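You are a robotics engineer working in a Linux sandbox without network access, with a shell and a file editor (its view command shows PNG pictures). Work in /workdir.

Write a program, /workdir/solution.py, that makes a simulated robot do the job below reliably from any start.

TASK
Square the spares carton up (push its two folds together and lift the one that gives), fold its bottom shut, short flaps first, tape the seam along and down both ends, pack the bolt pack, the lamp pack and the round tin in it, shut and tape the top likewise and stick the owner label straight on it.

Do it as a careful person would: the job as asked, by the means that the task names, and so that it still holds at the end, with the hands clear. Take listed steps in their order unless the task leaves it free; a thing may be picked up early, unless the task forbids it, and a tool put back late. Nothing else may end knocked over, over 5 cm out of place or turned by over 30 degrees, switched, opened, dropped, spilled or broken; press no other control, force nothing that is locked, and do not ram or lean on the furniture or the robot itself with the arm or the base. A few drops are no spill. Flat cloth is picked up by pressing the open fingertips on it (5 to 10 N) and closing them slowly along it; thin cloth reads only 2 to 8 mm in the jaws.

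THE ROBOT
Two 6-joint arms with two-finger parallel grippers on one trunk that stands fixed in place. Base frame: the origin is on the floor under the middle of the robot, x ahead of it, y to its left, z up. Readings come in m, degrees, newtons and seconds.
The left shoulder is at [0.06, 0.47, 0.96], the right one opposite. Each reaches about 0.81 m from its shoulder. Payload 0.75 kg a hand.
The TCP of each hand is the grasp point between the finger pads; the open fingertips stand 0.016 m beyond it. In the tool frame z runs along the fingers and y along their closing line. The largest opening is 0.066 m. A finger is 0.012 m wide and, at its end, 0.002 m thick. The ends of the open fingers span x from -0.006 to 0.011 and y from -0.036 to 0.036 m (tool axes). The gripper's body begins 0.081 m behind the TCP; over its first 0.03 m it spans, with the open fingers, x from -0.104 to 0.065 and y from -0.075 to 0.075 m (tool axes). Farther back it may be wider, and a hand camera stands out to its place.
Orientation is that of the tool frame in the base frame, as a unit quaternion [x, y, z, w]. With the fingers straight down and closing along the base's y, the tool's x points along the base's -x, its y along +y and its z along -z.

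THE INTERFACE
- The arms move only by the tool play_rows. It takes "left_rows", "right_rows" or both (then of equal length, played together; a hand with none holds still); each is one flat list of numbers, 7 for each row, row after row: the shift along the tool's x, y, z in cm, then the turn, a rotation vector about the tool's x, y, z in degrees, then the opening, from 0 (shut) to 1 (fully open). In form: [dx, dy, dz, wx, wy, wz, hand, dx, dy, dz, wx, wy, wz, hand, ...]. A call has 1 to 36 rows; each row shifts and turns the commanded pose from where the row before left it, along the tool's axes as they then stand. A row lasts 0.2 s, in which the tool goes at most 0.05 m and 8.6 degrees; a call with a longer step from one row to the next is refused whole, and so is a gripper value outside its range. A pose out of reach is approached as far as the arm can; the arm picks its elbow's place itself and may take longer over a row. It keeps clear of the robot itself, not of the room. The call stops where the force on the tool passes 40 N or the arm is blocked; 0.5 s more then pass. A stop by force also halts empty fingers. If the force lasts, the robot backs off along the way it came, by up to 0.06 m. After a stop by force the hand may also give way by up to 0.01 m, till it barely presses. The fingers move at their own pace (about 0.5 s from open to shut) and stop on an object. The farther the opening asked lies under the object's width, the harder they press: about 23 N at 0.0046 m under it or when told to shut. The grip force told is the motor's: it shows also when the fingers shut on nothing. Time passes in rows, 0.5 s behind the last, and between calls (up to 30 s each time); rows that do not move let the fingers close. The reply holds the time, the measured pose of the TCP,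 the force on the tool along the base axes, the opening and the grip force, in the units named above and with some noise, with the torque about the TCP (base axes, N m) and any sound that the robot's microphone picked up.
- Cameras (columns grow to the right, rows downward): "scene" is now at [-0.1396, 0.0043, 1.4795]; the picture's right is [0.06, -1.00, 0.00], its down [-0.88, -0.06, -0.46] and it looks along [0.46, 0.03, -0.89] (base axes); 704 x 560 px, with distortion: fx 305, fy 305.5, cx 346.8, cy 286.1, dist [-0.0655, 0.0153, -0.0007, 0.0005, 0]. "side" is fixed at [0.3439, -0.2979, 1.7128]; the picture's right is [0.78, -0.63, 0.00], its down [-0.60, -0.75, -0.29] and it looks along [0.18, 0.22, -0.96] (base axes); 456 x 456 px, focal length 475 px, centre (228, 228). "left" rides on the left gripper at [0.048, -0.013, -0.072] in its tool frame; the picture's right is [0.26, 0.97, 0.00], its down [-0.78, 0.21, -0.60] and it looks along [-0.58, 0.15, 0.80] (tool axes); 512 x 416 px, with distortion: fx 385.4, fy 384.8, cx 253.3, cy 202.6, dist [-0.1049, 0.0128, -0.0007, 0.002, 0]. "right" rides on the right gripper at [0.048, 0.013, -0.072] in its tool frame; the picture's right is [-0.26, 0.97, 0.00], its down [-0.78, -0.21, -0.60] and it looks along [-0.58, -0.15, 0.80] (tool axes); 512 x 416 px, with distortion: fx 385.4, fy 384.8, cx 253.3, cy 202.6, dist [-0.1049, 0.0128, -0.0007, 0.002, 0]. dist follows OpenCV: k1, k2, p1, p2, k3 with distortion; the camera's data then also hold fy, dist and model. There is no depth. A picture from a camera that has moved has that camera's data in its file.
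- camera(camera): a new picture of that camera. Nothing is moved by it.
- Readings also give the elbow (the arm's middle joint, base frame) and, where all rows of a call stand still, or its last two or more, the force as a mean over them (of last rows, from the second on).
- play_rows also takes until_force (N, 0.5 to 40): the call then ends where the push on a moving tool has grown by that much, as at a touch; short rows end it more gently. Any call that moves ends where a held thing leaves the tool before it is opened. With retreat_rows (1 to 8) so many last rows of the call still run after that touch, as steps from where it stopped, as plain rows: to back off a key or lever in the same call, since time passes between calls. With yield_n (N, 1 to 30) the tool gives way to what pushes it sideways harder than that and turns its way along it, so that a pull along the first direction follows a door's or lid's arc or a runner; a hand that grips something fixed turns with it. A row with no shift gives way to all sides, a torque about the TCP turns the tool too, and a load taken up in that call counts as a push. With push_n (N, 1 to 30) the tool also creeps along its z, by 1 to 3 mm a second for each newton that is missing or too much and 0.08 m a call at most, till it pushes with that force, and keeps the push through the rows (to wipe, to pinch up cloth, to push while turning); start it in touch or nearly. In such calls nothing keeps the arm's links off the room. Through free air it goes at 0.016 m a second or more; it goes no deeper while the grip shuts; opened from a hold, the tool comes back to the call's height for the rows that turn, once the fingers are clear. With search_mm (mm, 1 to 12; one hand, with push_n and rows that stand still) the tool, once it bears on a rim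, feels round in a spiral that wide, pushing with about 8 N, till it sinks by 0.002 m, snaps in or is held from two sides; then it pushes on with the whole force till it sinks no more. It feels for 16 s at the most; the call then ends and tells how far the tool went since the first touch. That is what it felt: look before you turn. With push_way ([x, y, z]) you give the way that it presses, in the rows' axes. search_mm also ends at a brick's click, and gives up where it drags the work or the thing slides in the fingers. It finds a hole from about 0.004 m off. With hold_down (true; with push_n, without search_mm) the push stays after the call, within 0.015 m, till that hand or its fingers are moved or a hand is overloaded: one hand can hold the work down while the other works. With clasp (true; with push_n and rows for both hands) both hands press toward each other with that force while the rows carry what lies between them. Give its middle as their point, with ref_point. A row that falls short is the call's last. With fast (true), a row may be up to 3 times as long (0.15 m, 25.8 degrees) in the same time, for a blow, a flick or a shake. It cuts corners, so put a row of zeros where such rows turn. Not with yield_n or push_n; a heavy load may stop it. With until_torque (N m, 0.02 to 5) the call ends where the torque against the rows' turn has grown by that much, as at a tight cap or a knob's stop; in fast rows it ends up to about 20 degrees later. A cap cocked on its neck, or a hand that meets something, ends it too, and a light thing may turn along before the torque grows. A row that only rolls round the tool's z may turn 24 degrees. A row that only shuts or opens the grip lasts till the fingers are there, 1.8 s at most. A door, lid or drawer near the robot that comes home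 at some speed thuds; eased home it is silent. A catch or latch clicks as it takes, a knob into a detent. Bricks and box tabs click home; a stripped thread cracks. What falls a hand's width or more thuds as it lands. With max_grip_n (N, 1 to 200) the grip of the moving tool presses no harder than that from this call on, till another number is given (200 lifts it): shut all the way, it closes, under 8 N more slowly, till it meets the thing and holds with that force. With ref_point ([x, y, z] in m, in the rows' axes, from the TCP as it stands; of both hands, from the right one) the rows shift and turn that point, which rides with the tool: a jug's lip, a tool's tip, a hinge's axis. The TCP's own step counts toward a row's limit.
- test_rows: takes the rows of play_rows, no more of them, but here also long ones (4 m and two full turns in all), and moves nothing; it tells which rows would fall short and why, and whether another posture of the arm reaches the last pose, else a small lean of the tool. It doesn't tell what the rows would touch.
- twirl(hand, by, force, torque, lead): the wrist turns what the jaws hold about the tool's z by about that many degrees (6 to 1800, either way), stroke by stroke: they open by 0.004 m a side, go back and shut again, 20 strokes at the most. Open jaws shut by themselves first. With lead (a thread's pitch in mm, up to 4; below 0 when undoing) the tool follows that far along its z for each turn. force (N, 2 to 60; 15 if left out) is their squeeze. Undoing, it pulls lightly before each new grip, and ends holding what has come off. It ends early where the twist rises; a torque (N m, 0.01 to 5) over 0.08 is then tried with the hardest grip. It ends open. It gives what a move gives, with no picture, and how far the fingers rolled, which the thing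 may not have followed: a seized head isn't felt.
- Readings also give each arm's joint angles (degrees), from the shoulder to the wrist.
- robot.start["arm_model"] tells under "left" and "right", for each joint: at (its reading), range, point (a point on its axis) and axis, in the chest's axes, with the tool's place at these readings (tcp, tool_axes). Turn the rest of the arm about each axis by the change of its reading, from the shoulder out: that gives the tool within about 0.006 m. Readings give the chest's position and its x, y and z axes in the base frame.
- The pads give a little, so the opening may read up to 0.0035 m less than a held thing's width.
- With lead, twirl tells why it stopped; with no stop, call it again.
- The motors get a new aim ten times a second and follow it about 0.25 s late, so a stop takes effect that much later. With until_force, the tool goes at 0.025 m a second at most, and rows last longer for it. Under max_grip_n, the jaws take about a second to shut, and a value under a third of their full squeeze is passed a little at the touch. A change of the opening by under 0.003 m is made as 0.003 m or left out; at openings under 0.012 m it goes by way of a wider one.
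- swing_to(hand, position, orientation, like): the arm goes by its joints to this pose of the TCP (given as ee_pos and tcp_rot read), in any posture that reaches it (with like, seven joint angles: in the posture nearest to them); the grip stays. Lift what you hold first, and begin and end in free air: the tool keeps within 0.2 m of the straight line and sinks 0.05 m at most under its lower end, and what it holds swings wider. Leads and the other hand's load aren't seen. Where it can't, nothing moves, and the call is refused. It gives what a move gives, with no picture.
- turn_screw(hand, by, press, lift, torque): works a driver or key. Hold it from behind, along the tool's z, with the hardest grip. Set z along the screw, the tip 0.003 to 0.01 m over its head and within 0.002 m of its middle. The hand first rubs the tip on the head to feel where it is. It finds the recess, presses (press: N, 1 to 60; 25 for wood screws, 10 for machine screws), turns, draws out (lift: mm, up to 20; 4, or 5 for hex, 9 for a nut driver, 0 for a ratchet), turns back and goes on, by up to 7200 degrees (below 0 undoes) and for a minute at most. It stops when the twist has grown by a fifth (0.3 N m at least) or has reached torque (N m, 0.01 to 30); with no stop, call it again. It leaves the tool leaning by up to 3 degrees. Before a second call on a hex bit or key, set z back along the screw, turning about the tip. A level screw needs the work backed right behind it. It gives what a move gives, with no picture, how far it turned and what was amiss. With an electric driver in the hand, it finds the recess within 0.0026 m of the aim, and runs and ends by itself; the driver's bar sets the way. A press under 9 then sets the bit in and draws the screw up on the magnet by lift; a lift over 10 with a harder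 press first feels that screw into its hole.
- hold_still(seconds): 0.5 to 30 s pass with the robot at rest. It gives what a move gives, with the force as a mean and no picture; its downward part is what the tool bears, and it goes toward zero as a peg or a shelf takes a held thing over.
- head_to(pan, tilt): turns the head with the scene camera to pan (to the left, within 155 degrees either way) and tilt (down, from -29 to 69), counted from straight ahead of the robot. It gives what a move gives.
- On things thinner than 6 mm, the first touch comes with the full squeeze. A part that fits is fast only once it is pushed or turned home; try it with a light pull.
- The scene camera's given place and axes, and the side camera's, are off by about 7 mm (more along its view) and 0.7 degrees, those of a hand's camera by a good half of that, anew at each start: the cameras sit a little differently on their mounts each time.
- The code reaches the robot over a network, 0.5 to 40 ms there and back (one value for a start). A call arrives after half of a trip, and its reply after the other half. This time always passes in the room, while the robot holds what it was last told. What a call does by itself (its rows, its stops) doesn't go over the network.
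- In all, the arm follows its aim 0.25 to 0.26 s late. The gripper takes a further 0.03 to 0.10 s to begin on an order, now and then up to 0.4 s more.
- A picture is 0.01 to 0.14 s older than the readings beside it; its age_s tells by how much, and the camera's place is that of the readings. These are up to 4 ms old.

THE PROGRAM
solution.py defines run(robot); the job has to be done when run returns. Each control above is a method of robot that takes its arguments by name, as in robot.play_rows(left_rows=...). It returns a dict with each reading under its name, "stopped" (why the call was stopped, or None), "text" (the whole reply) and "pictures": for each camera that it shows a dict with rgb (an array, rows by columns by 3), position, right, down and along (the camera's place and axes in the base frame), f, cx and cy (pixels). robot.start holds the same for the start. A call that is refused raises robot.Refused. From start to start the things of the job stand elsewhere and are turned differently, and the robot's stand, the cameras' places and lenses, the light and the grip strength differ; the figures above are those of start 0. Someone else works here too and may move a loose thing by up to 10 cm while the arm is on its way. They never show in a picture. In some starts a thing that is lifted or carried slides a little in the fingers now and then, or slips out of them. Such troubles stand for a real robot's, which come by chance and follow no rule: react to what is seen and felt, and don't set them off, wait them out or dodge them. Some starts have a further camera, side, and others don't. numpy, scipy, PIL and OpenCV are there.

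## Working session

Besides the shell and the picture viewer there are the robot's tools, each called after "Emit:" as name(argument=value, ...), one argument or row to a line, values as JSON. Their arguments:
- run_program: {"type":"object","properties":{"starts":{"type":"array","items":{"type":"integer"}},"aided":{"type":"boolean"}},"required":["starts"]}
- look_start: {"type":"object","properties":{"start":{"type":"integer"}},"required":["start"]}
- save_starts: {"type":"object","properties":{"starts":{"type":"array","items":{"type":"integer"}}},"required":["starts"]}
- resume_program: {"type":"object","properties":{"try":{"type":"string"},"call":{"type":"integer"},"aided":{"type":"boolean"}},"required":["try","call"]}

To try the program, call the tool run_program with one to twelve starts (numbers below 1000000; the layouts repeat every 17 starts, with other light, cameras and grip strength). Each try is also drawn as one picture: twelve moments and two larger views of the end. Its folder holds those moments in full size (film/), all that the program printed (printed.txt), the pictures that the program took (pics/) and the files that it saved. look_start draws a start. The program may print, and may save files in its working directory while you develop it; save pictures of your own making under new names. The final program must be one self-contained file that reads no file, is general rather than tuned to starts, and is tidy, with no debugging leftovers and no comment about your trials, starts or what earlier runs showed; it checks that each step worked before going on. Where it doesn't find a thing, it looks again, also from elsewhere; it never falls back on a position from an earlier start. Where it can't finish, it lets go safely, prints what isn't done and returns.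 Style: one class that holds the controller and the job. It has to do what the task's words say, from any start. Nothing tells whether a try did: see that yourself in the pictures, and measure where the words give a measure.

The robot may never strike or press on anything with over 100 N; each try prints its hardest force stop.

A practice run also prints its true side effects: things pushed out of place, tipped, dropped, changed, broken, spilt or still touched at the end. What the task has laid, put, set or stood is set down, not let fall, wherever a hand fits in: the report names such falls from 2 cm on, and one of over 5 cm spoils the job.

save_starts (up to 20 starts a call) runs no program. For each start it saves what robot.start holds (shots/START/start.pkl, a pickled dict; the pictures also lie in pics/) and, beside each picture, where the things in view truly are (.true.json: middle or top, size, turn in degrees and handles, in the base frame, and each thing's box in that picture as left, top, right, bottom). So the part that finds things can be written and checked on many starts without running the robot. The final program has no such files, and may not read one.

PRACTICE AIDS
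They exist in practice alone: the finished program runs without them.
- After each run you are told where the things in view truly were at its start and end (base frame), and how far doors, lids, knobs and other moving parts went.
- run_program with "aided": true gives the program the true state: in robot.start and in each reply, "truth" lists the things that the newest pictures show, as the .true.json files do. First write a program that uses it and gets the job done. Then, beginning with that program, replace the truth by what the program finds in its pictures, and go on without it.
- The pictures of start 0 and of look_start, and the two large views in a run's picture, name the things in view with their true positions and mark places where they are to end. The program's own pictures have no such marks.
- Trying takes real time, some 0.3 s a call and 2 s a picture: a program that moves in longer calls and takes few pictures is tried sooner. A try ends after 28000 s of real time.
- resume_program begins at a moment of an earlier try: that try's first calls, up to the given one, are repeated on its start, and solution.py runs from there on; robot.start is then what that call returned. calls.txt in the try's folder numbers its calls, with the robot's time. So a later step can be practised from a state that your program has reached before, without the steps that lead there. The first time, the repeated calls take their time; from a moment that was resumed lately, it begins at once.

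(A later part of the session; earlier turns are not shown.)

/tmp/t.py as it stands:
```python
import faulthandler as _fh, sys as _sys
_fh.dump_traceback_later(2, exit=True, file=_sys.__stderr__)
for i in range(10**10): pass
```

Emit:
run_program(
  starts=[34,37,39,41,43,46],
  aided=true,
)

```text
start 34: the program ran to its end; ended at 569 s after 274 calls; force stops 3, the hardest at 48 N; side effects: none; picture: runs/070_start34/film.png
truly, at the start (base frame, m): spares carton middle [0.477, 0.029, 0.722], turned -89.0 degrees; bolt pack middle [0.457, 0.393, 0.737], turned 155.0 degrees; spares carton inside top [0.432, 0.028, 0.808], turned -89.0 degrees; lamp pack middle [0.377, -0.319, 0.74], turned -97.0 degrees; round tin middle [0.397, 0.298, 0.735], turned -112.0 degrees; owner label middle [0.508, 0.259, 0.795], turned -90.0 degrees; spares carton back bottom flap middle [0.386, -0.143, 0.732], turned to 0.0 degrees (shut 90.0, open 0.0); spares carton right bottom flap middle [0.39, -0.178, 0.725], turned to -0.0 degrees (shut 90.0, open 0.0); label feeder middle [0.534, 0.259, 0.757], turned -90.0 degrees; spares carton back wall middle [0.48, -0.141, 0.732], turned to 178.0 degrees (shut 90.0, open 0.0); spares carton front bottom flap middle [0.383, 0.027, 0.722], turned to 0.0 degrees (shut 90.0, open 0.0); spares carton right wall middle [0.48, -0.176, 0.725], turned to 2.0 degrees (shut 90.0, open 0.0); spares carton left bottom flap middle [0.386, 0.063, 0.729], turned to 0.0 degrees (shut 90.0, open 0.0); spares carton left wall middle [0.476, 0.064, 0.729], turned to 2.0 degrees (shut 90.0, open 0.0); spares carton back top flap middle [0.573, -0.14, 0.732], turned to 0.0 degrees (shut 90.0, open 0.0); spares carton right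 top flap middle [0.57, -0.175, 0.725], turned to -0.0 degrees (shut 90.0, open 0.0)
truly, at the end (base frame, m): spares carton middle [0.323, -0.003, 0.772], turned 90.0 degrees; bolt pack middle [0.457, 0.393, 0.737], turned 155.0 degrees; spares carton inside top [0.41, -0.003, 0.728], turned 90.0 degrees; lamp pack middle [0.44, -0.039, 0.747], turned -180.0 degrees; round tin middle [0.417, -0.092, 0.743], turned 159.0 degrees; owner label middle [0.511, 0.254, 0.795], turned -87.0 degrees; spares carton left top flap middle [0.411, -0.122, 0.862], turned to -1.2 degrees (shut 90.0, open 0.0); spares carton right top flap middle [0.409, 0.122, 0.862], turned to 0.2 degrees (shut 90.0, open 0.0); label feeder middle [0.537, 0.255, 0.757], turned -87.0 degrees
truly, parts that move: spares carton back bottom flap turns from 90 (shut) to 0 (open) degrees: 0 at the start, -15.8 to 90.3 on the way, 90.2 at the end; spares carton right bottom flap turns from 90 (shut) to 0 (open) degrees: -0 at the start, -0 to 126.1 on the way, 90 at the end; spares carton back wall turns from 90 (shut) to 0 (open) degrees: 178 at the start, 82.7 to 178 on the way, 92.2 at the end; spares carton front bottom flap turns from 90 (shut) to 0 (open) degrees: 0 at the start, -0.8 to 90.4 on the way, 90.2 at the end; spares carton right wall turns from 90 (shut) to 0 (open) degrees: 2 at the start, 2 to 97.3 on the way, 87.8 at the end; spares carton left bottom flap turns from 90 (shut) to 0 (open) degrees: 0 at the start, 0 to 169.4 on the way, 90 at the end; spares carton left wall turns from 90 (shut) to 0 (open) degrees: 2 at the start, 2 to 97.3 on the way, 87.8 at the end; spares carton back top flap turns from 90 (shut) to 0 (open) degrees: 0 at the start, -1.6 to 3.3 on the way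, -0.3 at the end

start 37: the program ran to its end; ended at 461 s after 230 calls; force stops 0; side effects: none; picture: runs/070_start37/film.png
truly, at the start (base frame, m): spares carton middle [0.495, 0.05, 0.722], turned -90.0 degrees; bolt pack middle [0.435, 0.268, 0.737], turned -21.0 degrees; spares carton inside top [0.45, 0.05, 0.808], turned -90.0 degrees; lamp pack middle [0.35, -0.357, 0.74], turned -79.0 degrees; round tin middle [0.387, 0.455, 0.735], turned 65.0 degrees; owner label middle [0.535, 0.265, 0.795], turned -90.0 degrees; spares carton back bottom flap middle [0.401, -0.12, 0.732], turned to 0.0 degrees (shut 90.0, open 0.0); spares carton front bottom flap middle [0.401, 0.05, 0.722], turned to 0.0 degrees (shut 90.0, open 0.0); spares carton left bottom flap middle [0.405, 0.085, 0.729], turned to 0.0 degrees (shut 90.0, open 0.0); label feeder middle [0.561, 0.265, 0.757], turned -90.0 degrees; spares carton back wall middle [0.495, -0.12, 0.732], turned to 178.0 degrees (shut 90.0, open 0.0); spares carton left wall middle [0.495, 0.085, 0.729], turned to 2.0 degrees (shut 90.0, open 0.0); spares carton back top flap middle [0.589, -0.12, 0.732], turned to 0.0 degrees (shut 90.0, open 0.0); spares carton left top flap middle [0.585, 0.085, 0.729], turned to 0.0 degrees (shut 90.0, open 0.0); spares carton front top flap middle [0.589, 0.05, 0.722], turned to 0.0 degrees (shut 90.0, open 0.0)
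truly, at the end (base frame, m): spares carton middle [0.396, -0.108, 0.856], turned -22.0 degrees; bolt pack middle [0.435, 0.268, 0.737], turned -21.0 degrees; spares carton inside top [0.429, -0.028, 0.901], turned -22.0 degrees; lamp pack middle [0.35, -0.357, 0.74], turned -79.0 degrees; round tin middle [0.387, 0.455, 0.735], turned 65.0 degrees; owner label middle [0.535, 0.265, 0.795], turned -90.0 degrees; red tape gun middle [0.576, -0.381, 0.749], turned -1.0 degrees; spares carton front bottom flap middle [0.412, -0.068, 0.907], turned to 90.3 degrees (shut 90.0, open 0.0); label feeder middle [0.561, 0.265, 0.757], turned -90.0 degrees
truly, parts that move: spares carton back bottom flap turns from 90 (shut) to 0 (open) degrees: 0 at the start, -9.8 to 90.3 on the way, 90.3 at the end; spares carton front bottom flap turns from 90 (shut) to 0 (open) degrees: 0 at the start, -0.1 to 90.4 on the way, 90.3 at the end; spares carton left bottom flap turns from 90 (shut) to 0 (open) degrees: 0 at the start, -0.7 to 172 on the way, 94.6 at the end; spares carton back wall turns from 90 (shut) to 0 (open) degrees: 178 at the start, 84.6 to 178 on the way, 92.3 at the end; spares carton left wall turns from 90 (shut) to 0 (open) degrees: 2 at the start, 2 to 95.4 on the way, 87.7 at the end; spares carton back top flap turns from 90 (shut) to 0 (open) degrees: 0 at the start, -1.2 to 4.7 on the way, 1.4 at the end; spares carton left top flap turns from 90 (shut) to 0 (open) degrees: 0 at the start, -1.3 to 0 on the way, -1.2 at the end; spares carton front top flap turns from 90 (shut) to 0 (open) degrees: 0 at the start, -2.8 to 3.6 on the way, 0.2 at the end

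start 39: the program ran to its end; ended at 331 s after 171 calls; force stops 0; side effects: spares tape gun is still touched; picture: runs/070_start39/film.png
truly, at the start (base frame, m): spares carton middle [0.495, 0.05, 0.722], turned -90.0 degrees; bolt pack middle [0.364, 0.302, 0.737], turned -118.0 degrees; spares carton inside top [0.45, 0.05, 0.808], turned -90.0 degrees; lamp pack middle [0.383, -0.32, 0.74], turned -93.0 degrees; round tin middle [0.395, 0.417, 0.735], turned 18.0 degrees; owner label middle [0.535, 0.265, 0.795], turned -90.0 degrees; spares carton back bottom flap middle [0.401, -0.12, 0.732], turned to 0.0 degrees (shut 90.0, open 0.0); spares carton front bottom flap middle [0.401, 0.05, 0.722], turned to 0.0 degrees (shut 90.0, open 0.0); spares carton left bottom flap middle [0.405, 0.085, 0.729], turned to 0.0 degrees (shut 90.0, open 0.0); spares carton back wall middle [0.495, -0.12, 0.732], turned to 178.0 degrees (shut 90.0, open 0.0); label feeder middle [0.561, 0.265, 0.757], turned -90.0 degrees; spares carton left wall middle [0.495, 0.085, 0.729], turned to 2.0 degrees (shut 90.0, open 0.0); spares carton back top flap middle [0.589, -0.12, 0.732], turned to 0.0 degrees (shut 90.0, open 0.0); spares carton front top flap middle [0.589, 0.05, 0.722], turned to 0.0 degrees (shut 90.0, open 0.0); spares carton left top flap middle [0.585, 0.085, 0.729], turned to 0.0 degrees (shut 90.0, open 0.0)
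truly, at the end (base frame, m): spares carton middle [0.409, -0.13, 0.856], turned -23.0 degrees; bolt pack middle [0.364, 0.302, 0.737], turned -118.0 degrees; spares carton inside top [0.442, -0.05, 0.901], turned -23.0 degrees; lamp pack middle [0.383, -0.32, 0.74], turned -93.0 degrees; round tin middle [0.395, 0.417, 0.735], turned 18.0 degrees; owner label middle [0.535, 0.265, 0.795], turned -90.0 degrees; red tape gun middle [0.297, 0.009, 1.249], turned -20.0 degrees; spares carton back bottom flap middle [0.465, -0.012, 0.907], turned to 90.3 degrees (shut 90.0, open 0.0); spares carton left bottom flap middle [0.372, -0.021, 0.9], turned to 94.5 degrees (shut 90.0, open 0.0); spares carton front bottom flap middle [0.426, -0.09, 0.907], turned to 90.3 degrees (shut 90.0, open 0.0); spares carton back wall middle [0.481, 0.028, 0.856], turned to 92.0 degrees (shut 90.0, open 0.0); spares carton left wall middle [0.333, -0.003, 0.856], turned to 88.0 degrees (shut 90.0, open 0.0); spares carton back top flap middle [0.481, 0.027, 0.763], turned to 2.2 degrees (shut 90.0, open 0.0); spares carton left top flap middle [0.332, -0.003, 0.767], turned to -1.2 degrees (shut 90.0, open 0.0); spares carton front top flap middle [0.409, -0.129, 0.763], turned to 0.6 degrees (shut 90.0, open 0.0); label feeder middle [0.561, 0.265, 0.757], turned -90.0 degrees
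truly, parts that move: spares carton back bottom flap turns from 90 (shut) to 0 (open) degrees: 0 at the start, -12 to 90.3 on the way, 90.3 at the end; spares carton front bottom flap turns from 90 (shut) to 0 (open) degrees: 0 at the start, -1.5 to 90.4 on the way, 90.3 at the end; spares carton left bottom flap turns from 90 (shut) to 0 (open) degrees: 0 at the start, -0.1 to 172 on the way, 94.5 at the end; spares carton back wall turns from 90 (shut) to 0 (open) degrees: 178 at the start, 84.7 to 178 on the way, 92 at the end; spares carton left wall turns from 90 (shut) to 0 (open) degrees: 2 at the start, 2 to 95.3 on the way, 88 at the end; spares carton back top flap turns from 90 (shut) to 0 (open) degrees: 0 at the start, -1.9 to 4.3 on the way, 2.2 at the end; spares carton front top flap turns from 90 (shut) to 0 (open) degrees: 0 at the start, -1.5 to 2.6 on the way, 0.6 at the end; spares carton left top flap turns from 90 (shut) to 0 (open) degrees: 0 at the start, -1.6 to 0 on the way, -1.2 at the end

start 41: the program ran to its end; ended at 467 s after 207 calls; force stops 0; side effects: spares tape gun is still touched; picture: runs/070_start41/film.png
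truly, at the start (base frame, m): spares carton middle [0.428, 0.036, 0.722], turned -93.0 degrees; bolt pack middle [0.289, 0.261, 0.737], turned 62.0 degrees; spares carton inside top [0.384, 0.038, 0.808], turned -93.0 degrees; lamp pack middle [0.297, -0.363, 0.74], turned -93.0 degrees; round tin middle [0.326, 0.375, 0.735], turned -103.0 degrees; owner label middle [0.445, 0.269, 0.795], turned -92.0 degrees; spares carton back bottom flap middle [0.326, -0.129, 0.732], turned to 0.0 degrees (shut 90.0, open 0.0); label feeder middle [0.471, 0.269, 0.757], turned -92.0 degrees; spares carton front bottom flap middle [0.335, 0.04, 0.722], turned to 0.0 degrees (shut 90.0, open 0.0); spares carton left bottom flap middle [0.34, 0.075, 0.729], turned to 0.0 degrees (shut 90.0, open 0.0); spares carton back wall middle [0.42, -0.134, 0.732], turned to 178.0 degrees (shut 90.0, open 0.0); spares carton left wall middle [0.43, 0.071, 0.729], turned to 2.0 degrees (shut 90.0, open 0.0); spares carton back top flap middle [0.514, -0.138, 0.732], turned to 0.0 degrees (shut 90.0, open 0.0); spares carton front top flap middle [0.522, 0.031, 0.722], turned to 0.0 degrees (shut 90.0, open 0.0); spares carton left top flap middle [0.52, 0.067, 0.729], turned to 0.0 degrees (shut 90.0, open 0.0); leaflet middle [0.77, 0.069, 0.853], turned -75.0 degrees
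truly, at the end (base frame, m): spares carton middle [0.403, -0.111, 0.856], turned -23.0 degrees; bolt pack middle [0.289, 0.261, 0.737], turned 62.0 degrees; spares carton inside top [0.437, -0.031, 0.901], turned -23.0 degrees; lamp pack middle [0.297, -0.363, 0.74], turned -93.0 degrees; round tin middle [0.326, 0.375, 0.735], turned -103.0 degrees; owner label middle [0.445, 0.269, 0.795], turned -91.0 degrees; red tape gun middle [0.31, 0.017, 1.202], turned -47.0 degrees; spares carton back bottom flap middle [0.457, 0.008, 0.907], turned to 90.3 degrees (shut 90.0, open 0.0); spares carton left bottom flap middle [0.365, -0.003, 0.9], turned to 94.5 degrees (shut 90.0, open 0.0); spares carton front bottom flap middle [0.42, -0.071, 0.907], turned to 90.2 degrees (shut 90.0, open 0.0); spares carton back wall middle [0.474, 0.047, 0.856], turned to 91.5 degrees (shut 90.0, open 0.0); spares carton left wall middle [0.326, 0.015, 0.856], turned to 88.5 degrees (shut 90.0, open 0.0); spares carton back top flap middle [0.473, 0.046, 0.763], turned to 1.8 degrees (shut 90.0, open 0.0); spares carton left top flap middle [0.325, 0.015, 0.767], turned to -1.3 degrees (shut 90.0, open 0.0); spares carton front top flap middle [0.403, -0.111, 0.763], turned to 0.3 degrees (shut 90.0, open 0.0); label feeder middle [0.471, 0.269, 0.757], turned -91.0 degrees
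truly, parts that move: spares carton back bottom flap turns from 90 (shut) to 0 (open) degrees: 0 at the start, -12.4 to 90.3 on the way, 90.3 at the end; spares carton front bottom flap turns from 90 (shut) to 0 (open) degrees: 0 at the start, -1.5 to 90.4 on the way, 90.2 at the end; spares carton left bottom flap turns from 90 (shut) to 0 (open) degrees: 0 at the start, -0.9 to 172 on the way, 94.5 at the end; spares carton back wall turns from 90 (shut) to 0 (open) degrees: 178 at the start, 84.1 to 178 on the way, 91.5 at the end; spares carton left wall turns from 90 (shut) to 0 (open) degrees: 2 at the start, 2 to 95.9 on the way, 88.5 at the end; spares carton back top flap turns from 90 (shut) to 0 (open) degrees: 0 at the start, -0.7 to 1.8 on the way, 1.8 at the end; spares carton front top flap turns from 90 (shut) to 0 (open) degrees: 0 at the start, -0.3 to 2.9 on the way, 0.3 at the end; spares carton left top flap turns from 90 (shut) to 0 (open) degrees: 0 at the start, -1.8 to 0 on the way, -1.3 at the end

start 43: the program ran to its end; ended at 464 s after 249 calls; force stops 0; side effects: none; picture: runs/070_start43/film.png
truly, at the start (base frame, m): spares carton middle [0.495, 0.05, 0.722], turned -90.0 degrees; bolt pack middle [0.362, 0.458, 0.737], turned 179.0 degrees; spares carton inside top [0.45, 0.05, 0.808], turned -90.0 degrees; lamp pack middle [0.383, -0.32, 0.74], turned -93.0 degrees; round tin middle [0.424, 0.28, 0.735], turned -153.0 degrees; owner label middle [0.535, 0.265, 0.795], turned -90.0 degrees; spares carton back bottom flap middle [0.401, -0.12, 0.732], turned to 0.0 degrees (shut 90.0, open 0.0); spares carton front bottom flap middle [0.401, 0.05, 0.722], turned to 0.0 degrees (shut 90.0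, open 0.0); spares carton back wall middle [0.495, -0.12, 0.732], turned to 178.0 degrees (shut 90.0, open 0.0); spares carton left bottom flap middle [0.405, 0.085, 0.729], turned to 0.0 degrees (shut 90.0, open 0.0); label feeder middle [0.561, 0.265, 0.757], turned -90.0 degrees; spares carton left wall middle [0.495, 0.085, 0.729], turned to 2.0 degrees (shut 90.0, open 0.0); spares carton back top flap middle [0.589, -0.12, 0.732], turned to 0.0 degrees (shut 90.0, open 0.0); spares carton front top flap middle [0.589, 0.05, 0.722], turned to 0.0 degrees (shut 90.0, open 0.0); spares carton left top flap middle [0.585, 0.085, 0.729], turned to 0.0 degrees (shut 90.0, open 0.0); red tape gun middle [0.569, -0.371, 0.749], turned 10.0 degrees
truly, at the end (base frame, m): spares carton middle [0.323, -0.007, 0.772], turned 90.0 degrees; bolt pack middle [0.362, 0.458, 0.737], turned 179.0 degrees; spares carton inside top [0.41, -0.008, 0.728], turned 90.0 degrees; lamp pack middle [0.441, -0.043, 0.747], turned 1.0 degrees; round tin middle [0.415, -0.095, 0.743], turned 116.0 degrees; owner label middle [0.535, 0.265, 0.795], turned -90.0 degrees; spares carton left top flap middle [0.41, -0.127, 0.862], turned to -1.2 degrees (shut 90.0, open 0.0); spares carton right top flap middle [0.41, 0.117, 0.862], turned to 0.7 degrees (shut 90.0, open 0.0); label feeder middle [0.561, 0.265, 0.757], turned -90.0 degrees; red tape gun middle [0.575, -0.385, 0.749], turned -4.0 degrees
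truly, parts that move: spares carton back bottom flap turns from 90 (shut) to 0 (open) degrees: 0 at the start, -18.2 to 90.3 on the way, 90.2 at the end; spares carton front bottom flap turns from 90 (shut) to 0 (open) degrees: 0 at the start, -1.2 to 90.4 on the way, 90.2 at the end; spares carton back wall turns from 90 (shut) to 0 (open) degrees: 178 at the start, 83.3 to 178 on the way, 92.2 at the end; spares carton left bottom flap turns from 90 (shut) to 0 (open) degrees: 0 at the start, -0.4 to 172 on the way, 90 at the end; spares carton left wall turns from 90 (shut) to 0 (open) degrees: 2 at the start, 2 to 96.7 on the way, 87.8 at the end; spares carton back top flap turns from 90 (shut) to 0 (open) degrees: 0 at the start, -1.1 to 3.7 on the way, -0.7 at the end; spares carton front top flap turns from 90 (shut) to 0 (open) degrees: 0 at the start, -1.1 to 3.7 on the way, -0.4 at the end; spares carton left top flap turns from 90 (shut) to 0 (open) degrees: 0 at the start, -2.1 to 0 on the way, -1.2 at the end

start 46: the program ran to its end; ended at 500 s after 263 calls; force stops 0; side effects: none; picture: runs/070_start46/film.png
truly, at the start (base frame, m): spares carton middle [0.46, 0.045, 0.722], turned -93.0 degrees; bolt pack middle [0.575, 0.396, 0.737], turned 21.0 degrees; spares carton inside top [0.415, 0.048, 0.808], turned -93.0 degrees; lamp pack middle [0.393, -0.315, 0.74], turned -121.0 degrees; round tin middle [0.452, 0.327, 0.735], turned 133.0 degrees; owner label middle [0.544, 0.26, 0.795], turned -90.0 degrees; spares carton back bottom flap middle [0.356, -0.119, 0.732], turned to 0.0 degrees (shut 90.0, open 0.0); spares carton back wall middle [0.45, -0.124, 0.732], turned to 178.0 degrees (shut 90.0, open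 0.0); label feeder middle [0.57, 0.26, 0.757], turned -90.0 degrees; spares carton front bottom flap middle [0.366, 0.051, 0.722], turned to 0.0 degrees (shut 90.0, open 0.0); spares carton left bottom flap middle [0.372, 0.086, 0.729], turned to 0.0 degrees (shut 90.0, open 0.0); spares carton back top flap middle [0.543, -0.13, 0.732], turned to 0.0 degrees (shut 90.0, open 0.0); spares carton left wall middle [0.462, 0.08, 0.729], turned to 2.0 degrees (shut 90.0, open 0.0); spares carton front top flap middle [0.553, 0.04, 0.722], turned to 0.0 degrees (shut 90.0, open 0.0); spares carton left top flap middle [0.552, 0.075, 0.729], turned to 0.0 degrees (shut 90.0, open 0.0)
truly, at the end (base frame, m): spares carton middle [0.397, -0.118, 0.856], turned -24.0 degrees; bolt pack middle [0.575, 0.396, 0.737], turned 21.0 degrees; spares carton inside top [0.432, -0.038, 0.901], turned -24.0 degrees; lamp pack middle [0.393, -0.315, 0.74], turned -121.0 degrees; round tin middle [0.452, 0.327, 0.735], turned 133.0 degrees; owner label middle [0.544, 0.26, 0.795], turned -90.0 degrees; spares carton front bottom flap middle [0.415, -0.078, 0.907], turned to 90.2 degrees (shut 90.0, open 0.0)
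truly, parts that move: spares carton back bottom flap turns from 90 (shut) to 0 (open) degrees: 0 at the start, -14.4 to 90.3 on the way, 90.3 at the end; spares carton back wall turns from 90 (shut) to 0 (open) degrees: 178 at the start, 84.7 to 178 on the way, 92.3 at the end; spares carton front bottom flap turns from 90 (shut) to 0 (open) degrees: 0 at the start, -0.5 to 90.4 on the way, 90.2 at the end; spares carton left bottom flap turns from 90 (shut) to 0 (open) degrees: 0 at the start, -0.6 to 172 on the way, 94.5 at the end; spares carton back top flap turns from 90 (shut) to 0 (open) degrees: 0 at the start, -2.9 to 2.5 on the way, 2 at the end; spares carton left wall turns from 90 (shut) to 0 (open) degrees: 2 at the start, 2 to 95.3 on the way, 87.7 at the end; spares carton front top flap turns from 90 (shut) to 0 (open) degrees: 0 at the start, -0.8 to 4.7 on the way, 0 at the end; spares carton left top flap turns from 90 (shut) to 0 (open) degrees: 0 at the start, -2.1 to 0 on the way, -1.2 at the end
```

```bash
cd /workdir; for s in 34 37 39 41 43 46; do echo "=== $s"; python3 dev/t.py 070_start$s -26 | grep -v "q 0.[6-9]" | cut -c1-210 | tail -16; done
```

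```text
=== 34
== 070_start34
#249 lifted R[378 -320 840]e[0 -2 -1]F[1 0 -6]w45 lamp[377 -318 820]y-97
#255 over R[442 -2 969]e[1 -1 1]F[-6 -9 -2]w45 lamp[444 0 948]y-180
#257 down R[440 -28 775]e[-1 -3 1]F[0 0 3]w45 lamp[441 -26 756]y-180
#258 set R[440 -38 769]e[-1 -1 2]F[1 2 2]w45 lamp[441 -36 749]y-180
inside [0.52 0.34]
#266 seen | C[410 1 772] h90 r0 t0 s88 roun[417 -92 743]y159 lamp[440 -39 747]y-180
Traceback (most recent call last):
part()
self.pack(name)
raise RuntimeError(f'the {name} does not get into the carton')
RuntimeError: the bolt pack does not get into the carton
Stopped as the bolt pack does not get into the carton. Not done: packing folding the top shut taping the top labelling
=== 37
[0.1618 0.0826 1.0564] [ 91. 14. 106. -115. 40. 72.]
[0.1618 0.0826 1.0454] [ 91. 15. 107. -117. 41. 75.]
Traceback (most recent call last):
part()
self.tape_seam()
self.end_tape()
self.roll((near r 35) (near + 0.007 0.002 55) (near + 0.007 -0.009 55))
self.move(speed=speed spin=22 right=[self.roller_at(*stop) for stop in stops])
return Packer.move(self speed spin options **goals)
raise RuntimeError('a pose is out of reach of the ' + ' or '.join(goals) + ' arm')
RuntimeError: a pose is out of reach of the right arm
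Stopped as a pose is out of reach of the right arm. Not done: taping the bottom packing folding the top shut taping the top labelling
#223 right hand out of reach approached as far as the arm can: row 1 (row 1: the arm can't take that pose from this posture; short by 0.013 m and 1.0 degrees)
#224 heard: snap
#224 swung L[437 38 1014]e[4 1 0]F[2 -2 -3]w30 R[590 -436 1095]e[1 1 -4]F[3 1 -7]w22 | C[432 -29 856] h158 r-0 t0 s92
roller [-264 323 -18] grip [-64 -23 -8] [4.3 -1.8] lean -5
=== 39
roller [196 0 43] grip [-62 -23 -1] [-1.6 -4.8] lean 15
last):
part()
self.put_gun_back()
self.travel(but=('gun',) right=ways[:1:-1])
if self.play(paths) if apart else any(self.traverse(hand path) for hand path in paths.items()):
if self.play(paths) if apart else any(self.traverse(hand path) for hand path in paths.items()):
self.reply = self.robot.swing_to(hand=hand position=p.tolist() like=np.insert(aim 2 0).tolist(),
orientation=Rotation.from_matrix(R).as_quat().tolist())
r = f(**k)
Refused: it found no way there; nothing moved
Stopped as it found no way there; nothing moved. Not done: taping the bottom packing folding the top shut taping the top labelling
The hands are not clear as the right arm does not reach the work.
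#170 end L[445 47 1066]e[1 2 3]F[3 -2 -1]w30 R[263 25 1302]e[-66 34 -50]F[-3 -7 -9]w22 | C[445 -51 856] h157 r0 t0 s92
=== 41
last):
part()
self.put_gun_back()
self.travel(but=('gun',) right=ways[:1:-1])
if self.play(paths) if apart else any(self.traverse(hand path) for hand path in paths.items()):
if self.play(paths) if apart else any(self.traverse(hand path) for hand path in paths.items()):
self.reply = self.robot.swing_to(hand=hand position=p.tolist() like=np.insert(aim 2 0).tolist(),
orientation=Rotation.from_matrix(R).as_quat().tolist())
r = f(**k)
Refused: it found no way there; nothing moved
Stopped as it found no way there; nothing moved. Not done: taping the bottom packing folding the top shut taping the top labelling
#205 right hand out of reach approached as far as the arm can: row 1 (row 1: joint 6 at its end (1 is at the shoulder); short by 0.012 m and 2.0 degrees)
The hands are not clear as an arm was stopped on its way.
#206 end L[451 60 1066]e[3 3 3]F[0 0 -3]w30 R[287 39 1254]e[0 0 0]F[1 7 0]w24 | C[438 -32 856] h157 r0 t0 s92
=== 43
== 070_start43
#223 gripped R[383 -387 760]e[0 0 -1]F[-3 -1 1]w45
#226 lifted R[382 -388 840]e[0 0 0]F[-1 0 -5]w45 lamp[376 -391 820]y-94
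#230 over R[442 -8 968]e[0 0 0]F[9 14 1]w45 lamp[441 -10 943]y0
#232 down R[442 -33 774]e[0 -2 -1]F[-1 -2 3]w45 lamp[440 -35 749]y1
#233 set R[443 -40 772]e[1 4 5]F[-2 -1 5]w45 lamp[441 -42 747]y1
inside [0.4 0.35]
#241 seen roun[415 -95 743]y116
bolt pack [361.1 457.5 0.2] q 0.59 c 0.58
Traceback (most recent call last):
part()
self.pack(name)
raise RuntimeError(f'the {name} does not get into the carton')
RuntimeError: the bolt pack does not get into the carton
Stopped as the bolt pack does not get into the carton. Not done: packing folding the top shut taping the top labelling
=== 46
#245 [0.14 -0.057 30. ] R[253 34 1047]e[7 -4 6]F[0 9 -4]w24
roller [162 5 -63] grip [-60 -14 -4] [-1.4 -11.0] lean 22
#246 heard: snap
#246 [0.186 0.04 20. ] R[236 41 1149]e[1 -1 2]F[0 1 -8]w23
roller [203 -1 34] grip [-62 -14 -4] [0.8 -5.4] lean 15
#249 swung L[444 54 973]e[0 2 -1]F[5 -5 -1]w0 R[392 -9 1228]e[2 -2 2]F[-4 -7 -4]w23 | C[435 -39 856] h156 r0 t0 s92
roller [15 -54 119] grip [-62 -12 -4] [1.6 -5.7] lean 23
#255 seen R[588 -405 827]e[-1 2 1]F[3 0 -3]w50
tape the seam [0.57 0.58 0.58 0.6 ]
tape the near end [0.01 0.01 0.01 0.06]
tape the far end [0.01 0.01 0.02 0.03]
Traceback (most recent call last):
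part()
raise RuntimeError('the tape does not cover the seam and both ends')
RuntimeError: the tape does not cover the seam and both ends
Stopped as the tape does not cover the seam and both ends. Not done: taping the bottom packing folding the top shut taping the top labelling
```

```bash
cd /workdir && cat src/j_tape.py src/k_pack.py
```

```text
    # ----------------------------------------------------------------- taping

    def gun_ways(self, grips, back=0.0):
        """The waypoints that reach the lying gun and raise it head down, with the grip and the swivel that they use."""
        gun, options = self.things['gun'], []
        for (k, grip), swivel in itertools.product(enumerate(grips), range(0, -23, -2)):
            G = rz(swivel - back) @ gun.R
            hold = way(gun.p + gun.R @ grip.p, G @ grip.R, 0.05)
            ways = [moved(hold, 0.08 * Z), hold]
            for pitch, swing in ((12, 5), (24, 15), (36, 30), (48, 48)):
                spot = hold.p - G[:, 0] * max(0, hold.p[0] - 0.47) * pitch / 48
                spot[2] = TABLE - 0.004 - ((GUN_SKIN - grip.p) @ ry(pitch)[2]).min()
                ways.append(way(spot, rz(-swing) @ G @ ry(pitch) @ grip.R, 0.0))
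            ways.append(way(ways[-1].p + 0.06 * Z, rz(-75) @ G @ ry(70) @ grip.R, 0.0))
            options.append((1e-4 * abs(swivel) + 1e-3 * k, ways, (ways, grip, swivel)))
        return self.choose('right', options, self.around('gun'))

    def carry_gun(self, grip):
        """Notes how the hand sits on the gun, in the gun's axes."""
        arm, self.gun_grip = self.arm['right'], grip
        arm.load = (GUN_MASS, (GUN_BALANCE - grip.p) @ grip.R)
        arm.held, arm.nose = (GUN_SKIN - grip.p) @ grip.R, (ROLLER - grip.p) @ grip.R

    def take_gun(self):
        grips = [way(GUN_GRIP, ry(-tilt) @ frame(-Z, -Y)) for tilt in (0, 6, 12, 20)]
        ways, grip, _ = self.grasp('right', 'gun', lambda: self.gun_ways(grips), 0.022, 200)
        self.locate_carton(self.look('scene'))
        self.carry_gun(grip)
        self.move(right=ways[2:], speed=0.08)

    def see_gun_in_hand(self):
        """Looks how the gun has settled in the jaws."""
        (p, R), grip, view = self.pose('right'), self.gun_grip, self.look('scene')

        def gripped(x):
            return way(x[:3], ry(-x[3]) @ frame(-Z, -Y))

        def model(x):
            return [p + (part - x[:3]) @ gripped(x).R @ R.T for part in KINDS['gun'].parts]

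        sight = (view, coloured(view, KINDS['gun'].colours), view.free)
        x, quality = max((fit_outline([sight], model, [*grip.p, heading(grip.R[::2, 0]) + more], (0.008, 0.001, 0.004, 8))
                          for more in (5, 15, -5)), key=lambda fit: fit[1])
        self.note(f'  gun in hand {(x * [1000, 1000, 1000, 1]).round(1)} q {quality:.2f}', None)
        if quality > 0.4:
            self.carry_gun(gripped(x))
        self.note('in hand')

    def put_gun_back(self):
        ways, _, self.gun_swivel = self.gun_ways([self.gun_grip], self.gun_swivel)
        self.travel(but=('gun',), right=ways[:1:-1])
        self.move(right=ways[-2:1:-1] + [moved(ways[1], 0, 0.0)], speed=0.08)
        self.unload('right')
        self.jaws(right=0.05)
        self.move(right=ways[0])
        self.things['gun'] = way(ways[1].p - ways[1].R @ (self.gun_grip.p @ self.gun_grip.R), ways[1].R @ self.gun_grip.R.T)

    def roller_at(self, along, height, lean, push=(0, 0)):
        """The waypoint that sets the gun's roller over the seam, its handle leant the way of the run."""
        run = self.box.R[:, 0]
        G = frame(np.cross(Z, run), x=-Z * cos(lean) - run * sin(lean))
        spot = self.box.p + along * run + (HIGH / 2 + BOARD / 2 + height) * Z
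        return way(spot + G @ (self.gun_grip.p - ROLLER), G @ self.gun_grip.R, None, push[0] * run + push[1] * Z)

    def roll(self, *stops, speed=0.04):
        """Takes the roller through stops given as for roller_at, and tells whether tape was heard to come off."""
        self.move(speed=speed, spin=22, right=[self.roller_at(*stop) for stop in stops])
        self.note(f'{np.round(stops[-1][:3], 3)}')
        return 'rip' in self.sounds

    def start_tape(self):
        """Lays the tape up the far end and onto the top, clear of the step where the long flaps end."""
        r, far = ROLLER_RADIUS, -LONG / 2 - BOARD - ROLLER_RADIUS
        beside = [(far - 0.025, 0.04, 12), (far - 0.015, -0.058, 10)]
        self.travel(but=('gun',), right=[self.roller_at(*stop) for stop in
                                         (*beside, (far, r, -12), (-far, r, 15), (-far, -0.06, 55))])
        self.see_gun_in_hand()
        self.roll(*beside, speed=0.1)
        self.settle('right')
        self.roll((far, -0.058, 10, (4, 0)), (far, -0.014, 15, (4, 0)), (far, -0.002, 12, (2, 0)))
        self.roll((far + 0.006, r + 0.01, 4, (0, 1)), (far + 0.027, r + 0.008, -10), (far + 0.032, r, -12, (0.5, -6)))
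        self.roll((-0.035, r, -12, (0.5, -7)))

    def end_tape(self):
        """Lays the tape on to the near end and down it, and cuts it with the blade."""
        r, near = ROLLER_RADIUS, LONG / 2 + BOARD + ROLLER_RADIUS
        self.roll((near - 0.042, r, 6, (0.5, -7)), (near - 0.02, r, 15, (0, -4)), speed=0.05)
        self.roll((near, r, 35), (near + 0.007, 0.002, 55), (near + 0.007, -0.009, 55))
        for height, force in ((-0.01, 4), (-0.007, 4.5), (-0.012, 6), (-0.006, 6)):
            if self.roll((near, height, 55, (-force, 0))):
                break
        self.roll((near, -0.016, 55, (-5, 0)), (near, -0.053, 52, (-5, 0)), speed=0.03)
        for lean in (45, 40, 35, 30):
            self.roll((near + 4e-4 * max(0, 42 - lean), -0.057, lean, (-4, 0)))
            if 'snap' in self.sounds:
                break
        self.roll((near + 0.04, -0.057, 33), (near + 0.05, 0.04, 20), speed=0.08)

    def tape_seam(self):
        """Rolls the tape up the far end, along the seam and down the near end, and cuts it there."""
        self.start_tape()
        w = flap(self.box, 3, -42)
        rest = self.flap_push(3, 90, frame(w.along * sin(-20) - w.reach * cos(-20), y=w.face), 0.0, 0.03, 0.02)
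        self.move(speed=0.08, left=[self.shifted('left', 0.015 * Z), moved(rest, 0.015 * Z), rest,
                                    way(rest.p, rest.R, push=-12 * Z)])
        self.end_tape()

    def tape_gaps(self):
        """Looks at the seam and both ends, and names those where the tape's line looks like the board beside it."""
        def spots(along, down):
            line = np.column_stack(np.broadcast_arrays(along, 0.0, (HIGH + BOARD) / 2 - down))
            return self.box.p + (line + np.outer((-0.009, 0.009, -0.05, 0.05), Y)[:, None]) @ self.box.R.T

        end, downs, scene = LONG / 2 + BOARD, np.linspace(0.012, 0.034, 6), self.look('scene')
        eyes = [self.box.p + self.box.R @ [-0.21, across, 0.15] for across in (0.12, 0.16, 0.08)]
        far, gaps = self.inspect('right', spots(-end, downs).mean((0, 1)), eyes), []
        for part, view, points in (('the seam', scene, spots(np.linspace(-0.11, 0.11, 23), 0.0)),
                                   ('the near end', scene, spots(end, downs)), ('the far end', far, spots(-end, downs))):
            tint = tints(view, points)
            change = np.linalg.norm(tint[:2, None] - tint[None, 2:], axis=-1).max(1).mean(0)
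            self.note(f'  tape {part} {np.sort(change)[[0, 1, 2, -1]].round(2)}', None)
            if (change < 0.07).mean() > 0.2:
                gaps.append(part)
        return gaps

    def tape(self):
        """Tapes the flaps that the left hand holds shut and puts the gun back; once more if tape is missing."""
        for again in range(3):
            if again:
                self.travel(right=None)
                self.find('gun', hands=('right',))
            if not self.arm['left'].push.any():
                self.hold_flaps((70, 90))
            try:
                self.take_gun()
                self.tape_seam()
            except RuntimeError:
                if len(self.arm['right'].held):
                    raise
                self.release('right')
                continue
            self.move(left=self.shifted('left', [0, 0.03, 0.05]))
            self.put_gun_back()
            self.travel(left=None)
            self.find_carton()
            if not self.tape_gaps():
                return
        raise RuntimeError('the tape does not cover the seam and both ends')

    # ------------------------------------------------ turning over and packing

    def clasp(self, box, k, spot, tilt, force, off=0.0, twist=0.0):
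        """The waypoint of an open hand with its fingertips on long wall k and its camera toward the wall's middle."""
        w = wall(box, k)
        toward = -np.sign(spot[2]) * box.R @ ry(twist) @ Z
        R = frame(toward * sin(tilt) - w.out * cos(tilt), x=toward)
        off += BOARD / 2 - min(x * R[:, 0] @ w.out for x in (-0.002, 0.009))
        return tip_way(w.p + box.R @ spot + off * w.out, R, JAW, -force * w.out + 0.06 * force * Z)

    def rolled(self, roll, lift):
        """The carton, shut at one end, rolled so far from standing on its flaps and so high over the table."""
        box = carton(np.zeros(3), rz(175) @ ry(-roll), 90, [[90] * 4, [0] * 4])
        corners = np.vstack([corners_of(part) for part in panels(box)])
        box.p = np.array([self.depth - 0.01, -0.05, 0]) - (corners.min(0) + corners.max(0)) / 2
        box.p[2] = TABLE + lift - corners[:, 2].min()
        return box

    def turn_over(self, force=8.0):
        """Clasps the carton between the fingertips and rolls it onto its end, and then onto its bottom."""
        first, second = np.array([0.03, 0, 0.01]), np.array([0.03, 0, -0.033])
        box, side, done = self.box, self.rolled(90, -0.002), self.rolled(180, -0.002)
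        steps = [[(box, first, 16, 0, 0.02)], [(box, first, 10, 0), (box, first, 10, force)],
                 [(carton(box.p + 0.02 * Z, box.R), first, 10, force)]
                 + [(self.rolled(roll, 0.02), first, 10 - roll / 9, force) for roll in range(0, 91, 15)],
                 [(side, first, 0, force), (side, first, 0, 0), (side, first, 0, 0, 0.015)],
                 [(side, first, 0, 0, 0.015, 90), (side, second, 0, 0, 0.015)],
                 [(side, second, 0, 0), (side, second, 0, force)],
                 [(self.rolled(roll, 0.02), second, roll / 8 - 11.25, force) for roll in range(90, 181, 15)],
                 [(done, second, 11, force), (done, second, 11, 0), (done, second, 20, 0, 0.012)],
                 [(self.rolled(180, 0.06), second, 35, 0, 0.03)]]
        ways = [{hand: [self.clasp(stage, k, *rest) for stage, *rest in step] for hand, k in zip(HANDS, (3, 1))}
                for step in steps]
        self.travel(**{hand: [w for step in ways for w in step[hand]] for hand in HANDS})
        self.settle(*HANDS, within=0.003)
        for step, speed in zip(ways[1:], (0.03, 0.08, 0.04, 0.1, 0.03, 0.08, 0.04, 0.1)):
            self.move(speed=speed, spin=400 * speed, **step)
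            self.note('roll')
        self.box = carton(done.p + 0.002 * Z, done.R @ ry(180), 90, done.flaps[::-1])
        self.find_carton()

    def taking(self, hand, name, grip):
        """The waypoints that reach one of the goods on the table and lift it."""
        thing, options = self.things[name], []
        for turn in range(0, 360, 15 if name == 'round tin' else 180):
            Q = thing.R @ rz(turn)
            hold = way(thing.p + Q @ grip.p, Q @ grip.R, JAW)
            ways = [moved(hold, 0.06 * Z), hold, moved(hold, 0.08 * Z)]
            options.append((0.002 * (1 + Q[0, 0]), ways, [ways]))
        return self.choose(hand, options, [FURNITURE[1], *self.around(name)])

    def put_in(self, name):
        """Takes a thing gently by its sides and sets it down in the carton, the hand leant so that it fits in.

        Tells whether it is then seen there."""
        size, lowered, set_down = GOODS[name]
        hand, tin = HANDS[int(self.things[name].p[1] < 0)], name == 'round tin'
        grip = tip_way([0.0 if tin else 0.04 - size[0] / 2, 0, size[2] / 2 - 0.014],
                       ry(33) @ frame(-Z, x=-X) if tin else ry(27) @ frame(-Z, x=X))
        taken, = self.grasp(hand, name, lambda: self.taking(hand, name, grip), size[1] - 0.001, 10)
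        arm = self.arm[hand]
        arm.held, arm.load = (skin(slab(*size)) - grip.p) @ grip.R, (0.05, O)
        arm.back = [moved(taken[2], 0, 0.0), moved(taken[1], 0, 0.0)]
        del self.things[name]
        self.move(speed=0.08, **{hand: arm.back[0]})
        self.note('lifted', ['scene', hand])
        Q = self.box.R @ rz(0 if tin else 90)

        def inside(along, height):
            spot = self.box.p + self.box.R @ [along, 0 if tin else -0.035, height + size[2] - 0.014 - (LOW - BOARD) / 2]
            return tip_way(spot, Q @ grip.R)

        ways = [inside(0.0, 0.2), inside(lowered, 0.13), inside(lowered, 0.007), inside(set_down, 0.004), inside(set_down, -0.001)]
        self.travel(**{hand: ways})
        self.settle(hand)
        self.note('over', ['scene', hand])
        self.move(speed=0.08, **{hand: ways[1]})
        self.move(speed=0.08, options=CAUTIOUS, **{hand: ways[2]})
        self.note('down')
        self.move(speed=0.03, **{hand: ways[3:]})
        self.note('set')
        if self.miss(hand)[2] > 0.02:
            raise RuntimeError(f'the {name} does not go down into the carton')
        self.unload(hand)
        self.jaws(200, **{hand: size[1] + 0.006})
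        self.move(speed=0.1, **{hand: [inside(set_down, 0.03), inside(lowered, 0.05)]})
        close = self.look(hand)
        self.move(speed=0.1, **{hand: ways[1::-1]})
        self.travel(**{hand: None})
        top = ways[-1].p + (level_grid(*np.outer(size[:2], (-0.35, 0.35)).ravel(), size[2] / 2, 0.005) - grip.p) @ Q.T
        self.note(f'  inside {[round(showing(view, KINDS[name].colours, top), 2) for view in (close, self.look("scene"))]}', None)
        return max(showing(view, KINDS[name].colours, top) for view in (close, self.look('scene'))) > 0.2

    def pack(self, name):
        for _ in range(3):
            self.find(name)
            try:
                if self.put_in(name):
                    return self.find_carton()
            except RuntimeError:
                self.stand_clear()
        raise RuntimeError(f'the {name} does not get into the carton')

    def pack_all(self):
        self.turn_carton(0.415, 0.005, 90)
        self.let_go(*HANDS)
        self.travel(left=None, right=None)
        self.find_carton()
        for name in GOODS:
            self.pack(name)
```

```bash
cd /workdir && python3 dev/t.py 070_start46 | grep -n "" | sed -n '/gripped/,$p' | grep -v "q 0.[7-9]" | cut -c1-200 | head -120
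```

```text
64:#125 gripped L[409 -37 927]e[0 -1 0]F[-2 2 28]w54 R[590 -397 742]e[-2 3 -3]F[-7 0 3]w22
65:carton C[442 -53 856] h156 r0 t0 s90 q 0.60
66:#129 swung R[666 -383 1176]e[-1 2 1]F[-10 -1 -7]w22
67:roller [-341 189 75] grip [-48 -16 -9] [6.9 0.2] lean 8
68:gun in hand [-53.4 -17.2 -3.7 7.7] q 0.68
69:#131 in hand R[582 -110 1147]e[-1 2 0]F[-12 -4 -6]w22
70:roller [-154 -24 45] grip [-48 -12 -5] [-0.6 0.4] lean 12
71:#132 [-0.151 -0.058 10. ] R[581 -112 1050]e[1 -2 1]F[2 1 -1]w22
72:roller [-149 8 -54] grip [-49 -13 -5] [-1.1 0.1] lean 11
73:#134 [-0.136 -0.002 12. ] R[557 -98 1108]e[-3 4 3]F[-9 -4 -4]w22
74:roller [-129 -3 3] grip [-50 -12 -6] [0.3 2.4] lean 13
75:#135 heard: rip
76:#135 [-0.104 0.012 -12. ] R[607 -123 1100]e[2 -1 -4]F[1 1 6]w22
77:roller [-98 2 11] grip [-52 -13 -6] [0.1 -0.5] lean -13
78:#136 heard: rip rip
79:#136 [-0.035 0.012 -12. ] R[542 -94 1098]e[-1 0 -6]F[11 4 2]w22
80:roller [-26 2 10] grip [-52 -13 -6] [0.3 -1.5] lean -13
81:#138 heard: rip rip rip rip
82:#138 [0.116 0.012 15. ] L[448 18 923]e[2 0 -1]F[0 0 23]w0 R[321 4 1115]e[0 -1 -3]F[6 6 0]w22
83:roller [121 5 11] grip [-50 -13 -5] [0.0 -0.1] lean 15
84:#139 [0.143 -0.009 55. ] R[184 66 1042]e[-1 1 3]F[0 1 -1]w22
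85:roller [151 1 -7] grip [-48 -14 -6] [0.1 -0.7] lean 54
86:#140 [0.136 -0.01 55. ] R[202 60 1038]e[11 -3 0]F[-2 10 -7]w23
87:roller [139 4 -18] grip [-49 -14 -6] [-0.3 -5.1] lean 51
88:#141 [0.136 -0.007 55. ] R[203 59 1042]e[12 -4 0]F[-2 3 -10]w23
89:roller [139 5 -16] grip [-49 -14 -6] [-0.3 -5.7] lean 51
90:#142 [0.136 -0.012 55. ] R[207 58 1038]e[16 -5 2]F[-2 2 0]w24
91:roller [139 5 -23] grip [-49 -14 -6] [-0.2 -7.7] lean 49
92:#143 [0.136 -0.006 55. ] R[209 57 1044]e[18 -6 2]F[-4 1 -10]w24
93:roller [138 8 -19] grip [-50 -14 -6] [-0.8 -8.9] lean 49
94:#144 [0.136 -0.053 52. ] R[217 54 1004]e[19 -5 1]F[-1 2 0]w24
95:roller [139 6 -66] grip [-50 -15 -6] [-0.5 -9.5] lean 45
96:#145 [0.136 -0.057 45. ] R[232 46 1015]e[17 -5 2]F[0 8 -7]w24
97:roller [142 5 -67] grip [-50 -14 -6] [-0.5 -9.0] lean 38
98:#146 [0.136 -0.057 40. ] R[241 41 1027]e[14 -5 4]F[0 10 -7]w24
99:roller [147 3 -63] grip [-51 -14 -6] [-0.4 -9.5] lean 33
100:#147 [0.138 -0.057 35. ] R[251 37 1034]e[11 -4 3]F[-1 7 -6]w24
101:roller [152 2 -62] grip [-51 -14 -6] [-0.2 -8.9] lean 29
102:#148 [0.14 -0.057 30. ] R[262 32 1043]e[10 -4 5]F[-1 8 -6]w24
103:roller [158 3 -58] grip [-51 -14 -6] [-0.7 -10.0] lean 23
104:#149 heard: snap
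105:#149 [0.186 0.04 20. ] R[242 39 1147]e[0 0 3]F[-2 0 -9]w23
106:roller [208 -6 40] grip [-53 -14 -6] [2.2 -5.8] lean 14
107:#152 swung L[446 50 970]e[0 2 -3]F[4 -2 -4]w0 R[340 -14 1265]e[-7 -5 14]F[-4 -6 -5]w23 | C[438 -46 856] h156 r-0 t0 s92
108:roller [82 -35 164] grip [-53 -13 -6] [2.6 -6.1] lean 19
110:#158 seen R[592 -400 824]e[0 0 -1]F[2 0 -3]w50
111:tape the seam [0.57 0.57 0.58 0.6 ]
112:tape the near end [0.01 0.01 0.01 0.08]
113:tape the far end [0.01 0.02 0.02 0.03]
115:#165 astride L[408 -36 927]e[-4 -2 0]F[-3 2 28]w54 | C[436 -52 856] h156 r-0 t0 s92 ft4
118:#173 gripped R[589 -405 743]e[-3 1 -2]F[-10 0 3]w22
119:carton C[439 -53 856] h156 r0 t0 s91 q 0.55
120:#177 swung R[665 -382 1175]e[-1 3 0]F[-10 -2 -5]w22
121:roller [-360 182 66] grip [-58 -16 -11] [12.9 0.9] lean 13
122:gun in hand [-64. -17. -5.4 14. ] q 0.66
123:#179 in hand R[580 -109 1147]e[-2 2 1]F[-11 -4 -6]w22
124:roller [-155 -45 37] grip [-59 -12 -6] [-0.8 0.1] lean 12
125:#180 [-0.151 -0.058 10. ] R[578 -108 1058]e[1 -1 -1]F[3 0 0]w22
126:roller [-148 5 -56] grip [-60 -13 -7] [-0.8 -0.2] lean 10
127:#184 [-0.136 -0.002 12. ] R[553 -94 1119]e[-3 5 4]F[-9 -6 -6]w22
128:roller [-129 -9 4] grip [-61 -12 -7] [1.6 1.9] lean 13
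129:#185 heard: rip
130:#185 [-0.104 0.012 -12. ] R[607 -120 1112]e[1 0 -3]F[2 0 5]w22
131:roller [-100 -3 11] grip [-62 -13 -7] [1.0 0.0] lean -12
132:#186 heard: rip rip
133:#186 [-0.035 0.012 -12. ] R[543 -92 1112]e[0 0 -3]F[10 4 3]w22
134:roller [-29 0 11] grip [-63 -12 -7] [0.5 -1.1] lean -12
135:#188 heard: rip rip rip rip
136:#188 [0.116 0.012 15. ] L[446 19 923]e[2 1 -1]F[0 1 24]w0 R[315 8 1124]e[-2 0 -4]F[6 8 -2]w22
137:roller [123 5 11] grip [-60 -14 -6] [0.2 -0.4] lean 15
138:#189 [0.143 -0.009 55. ] R[174 71 1048]e[-1 0 2]F[0 2 0]w22
139:roller [148 1 -5] grip [-59 -14 -7] [-0.3 0.0] lean 55
140:#190 [0.136 -0.01 55. ] R[194 64 1048]e[12 -4 3]F[0 10 -7]w23
141:roller [139 2 -17] grip [-60 -14 -7] [0.2 -5.6] lean 51
142:#191 [0.136 -0.007 55. ]
143:roller [138 5 -16] grip [-60 -14 -7] [-0.5 -6.6] lean 51
144:#192 [0.136 -0.012 55. ] R[199 62 1046]e[18 -5 3]F[-3 3 -1]w24
145:roller [139 4 -25] grip [-61 -14 -7] [0.1 -9.4] lean 49
146:#193 [0.136 -0.006 55. ] R[199 62 1051]e[18 -5 2]F[-2 1 -9]w24
147:roller [138 3 -19] grip [-61 -15 -7] [0.1 -9.6] lean 49
148:#194 [0.136 -0.053 52. ] R[208 58 1011]e[19 -6 2]F[-2 2 0]w24
149:roller [138 5 -67] grip [-62 -14 -7] [-0.3 -9.6] lean 45
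150:#195 [0.136 -0.057 45. ] R[224 51 1024]e[17 -5 3]F[1 10 -7]w24
151:roller [142 3 -67] grip [-62 -14 -7] [-0.1 -9.9] lean 38
152:#196 [0.136 -0.057 40. ] R[234 46 1035]e[14 -4 3]F[0 9 -7]w24
153:roller [146 2 -64] grip [-62 -14 -7] [-0.1 -9.4] lean 34
154:#197 [0.138 -0.057 35. ] R[244 41 1044]e[12 -4 4]F[-2 10 -5]w24
155:roller [152 1 -62] grip [-62 -13 -7] [-0.3 -9.6] lean 29
156:#198 [0.14 -0.057 30. ] R[256 35 1053]e[10 -4 6]F[0 10 -5]w24
157:roller [154 1 -58] grip [-63 -14 -7] [-0.4 -9.2] lean 24
158:#199 heard: snap
159:#199 [0.186 0.04 20. ] R[237 43 1158]e[0 0 4]F[0 1 -7]w23
160:roller [208 -7 41] grip [-63 -14 -7] [2.2 -6.0] lean 15
161:#202 swung L[444 51 971]e[-1 3 -2]F[3 -3 -2]w0 R[599 -400 1153]e[2 -3 9]F[8 0 -5]w22 | C[436 -43 856] h156 r-0 t0 s92
162:roller [-281 231 35] grip [-65 -15 -10] [5.2 -1.0] lean 7
164:#208 seen R[581 -403 824]e[0 2 0]F[0 0 -4]w50
165:tape the seam [0.57 0.58 0.58 0.6 ]
166:tape the near end [0.01 0.01 0.01 0.04]
167:tape the far end [0.01 0.01 0.02 0.03]
169:#215 astride L[407 -33 927]e[-5 -2 0]F[-4 1 29]w55 | C[435 -48 856] h156 r-0 t0 s92
172:#223 gripped R[591 -409 744]e[-2 -1 -1]F[-11 0 2]w22
173:carton C[438 -49 856] h156 r0 t0 s92 q 0.56
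174:#227 swung R[666 -379 1176]e[-1 3 1]F[-10 -2 -6]w22
175:roller [-354 186 66] grip [-58 -16 -8] [9.9 0.6] lean 10
176:gun in hand [-56.6 -17. -2.4 10.4] q 0.63
177:#229 in hand R[579 -105 1148]e[-1 2 2]F[-11 -4 -6]w22
178:roller [-157 -35 38] grip [-58 -12 -4] [-0.6 0.4] lean 12
179:#230 [-0.151 -0.058 10. ] R[576 -106 1052]e[0 1 0]F[2 1 0]w22
180:roller [-148 5 -61] grip [-58 -13 -4] [-0.9 0.1] lean 10
181:#231 [-0.136 -0.002 12. ] R[553 -95 1108]e[-2 2 0]F[-10 -5 -5]w22
182:roller [-134 2 -6] grip [-60 -12 -4] [-0.3 2.4] lean 14
183:#232 heard: rip
184:#232 [-0.104 0.012 -12. ] R[604 -121 1104]e[2 -3 -4]F[3 0 7]w23
185:roller [-88 3 11] grip [-61 -13 -5] [-0.0 -3.5] lean -16
186:#233 heard: rip rip
187:#233 [-0.035 0.012 -12. ] R[539 -91 1102]e[0 -1 -6]F[11 3 3]w23
188:roller [-13 4 11] grip [-61 -13 -4] [-0.2 -5.4] lean -17
189:#235 heard: rip rip rip
190:#235 [0.116 0.012 15. ] L[446 23 923]e[3 2 -1]F[0 1 24]w0 R[315 6 1122]e[-1 -1 1]F[3 6 2]w22
191:roller [119 4 11] grip [-58 -13 -4] [-0.6 -0.2] lean 15
```

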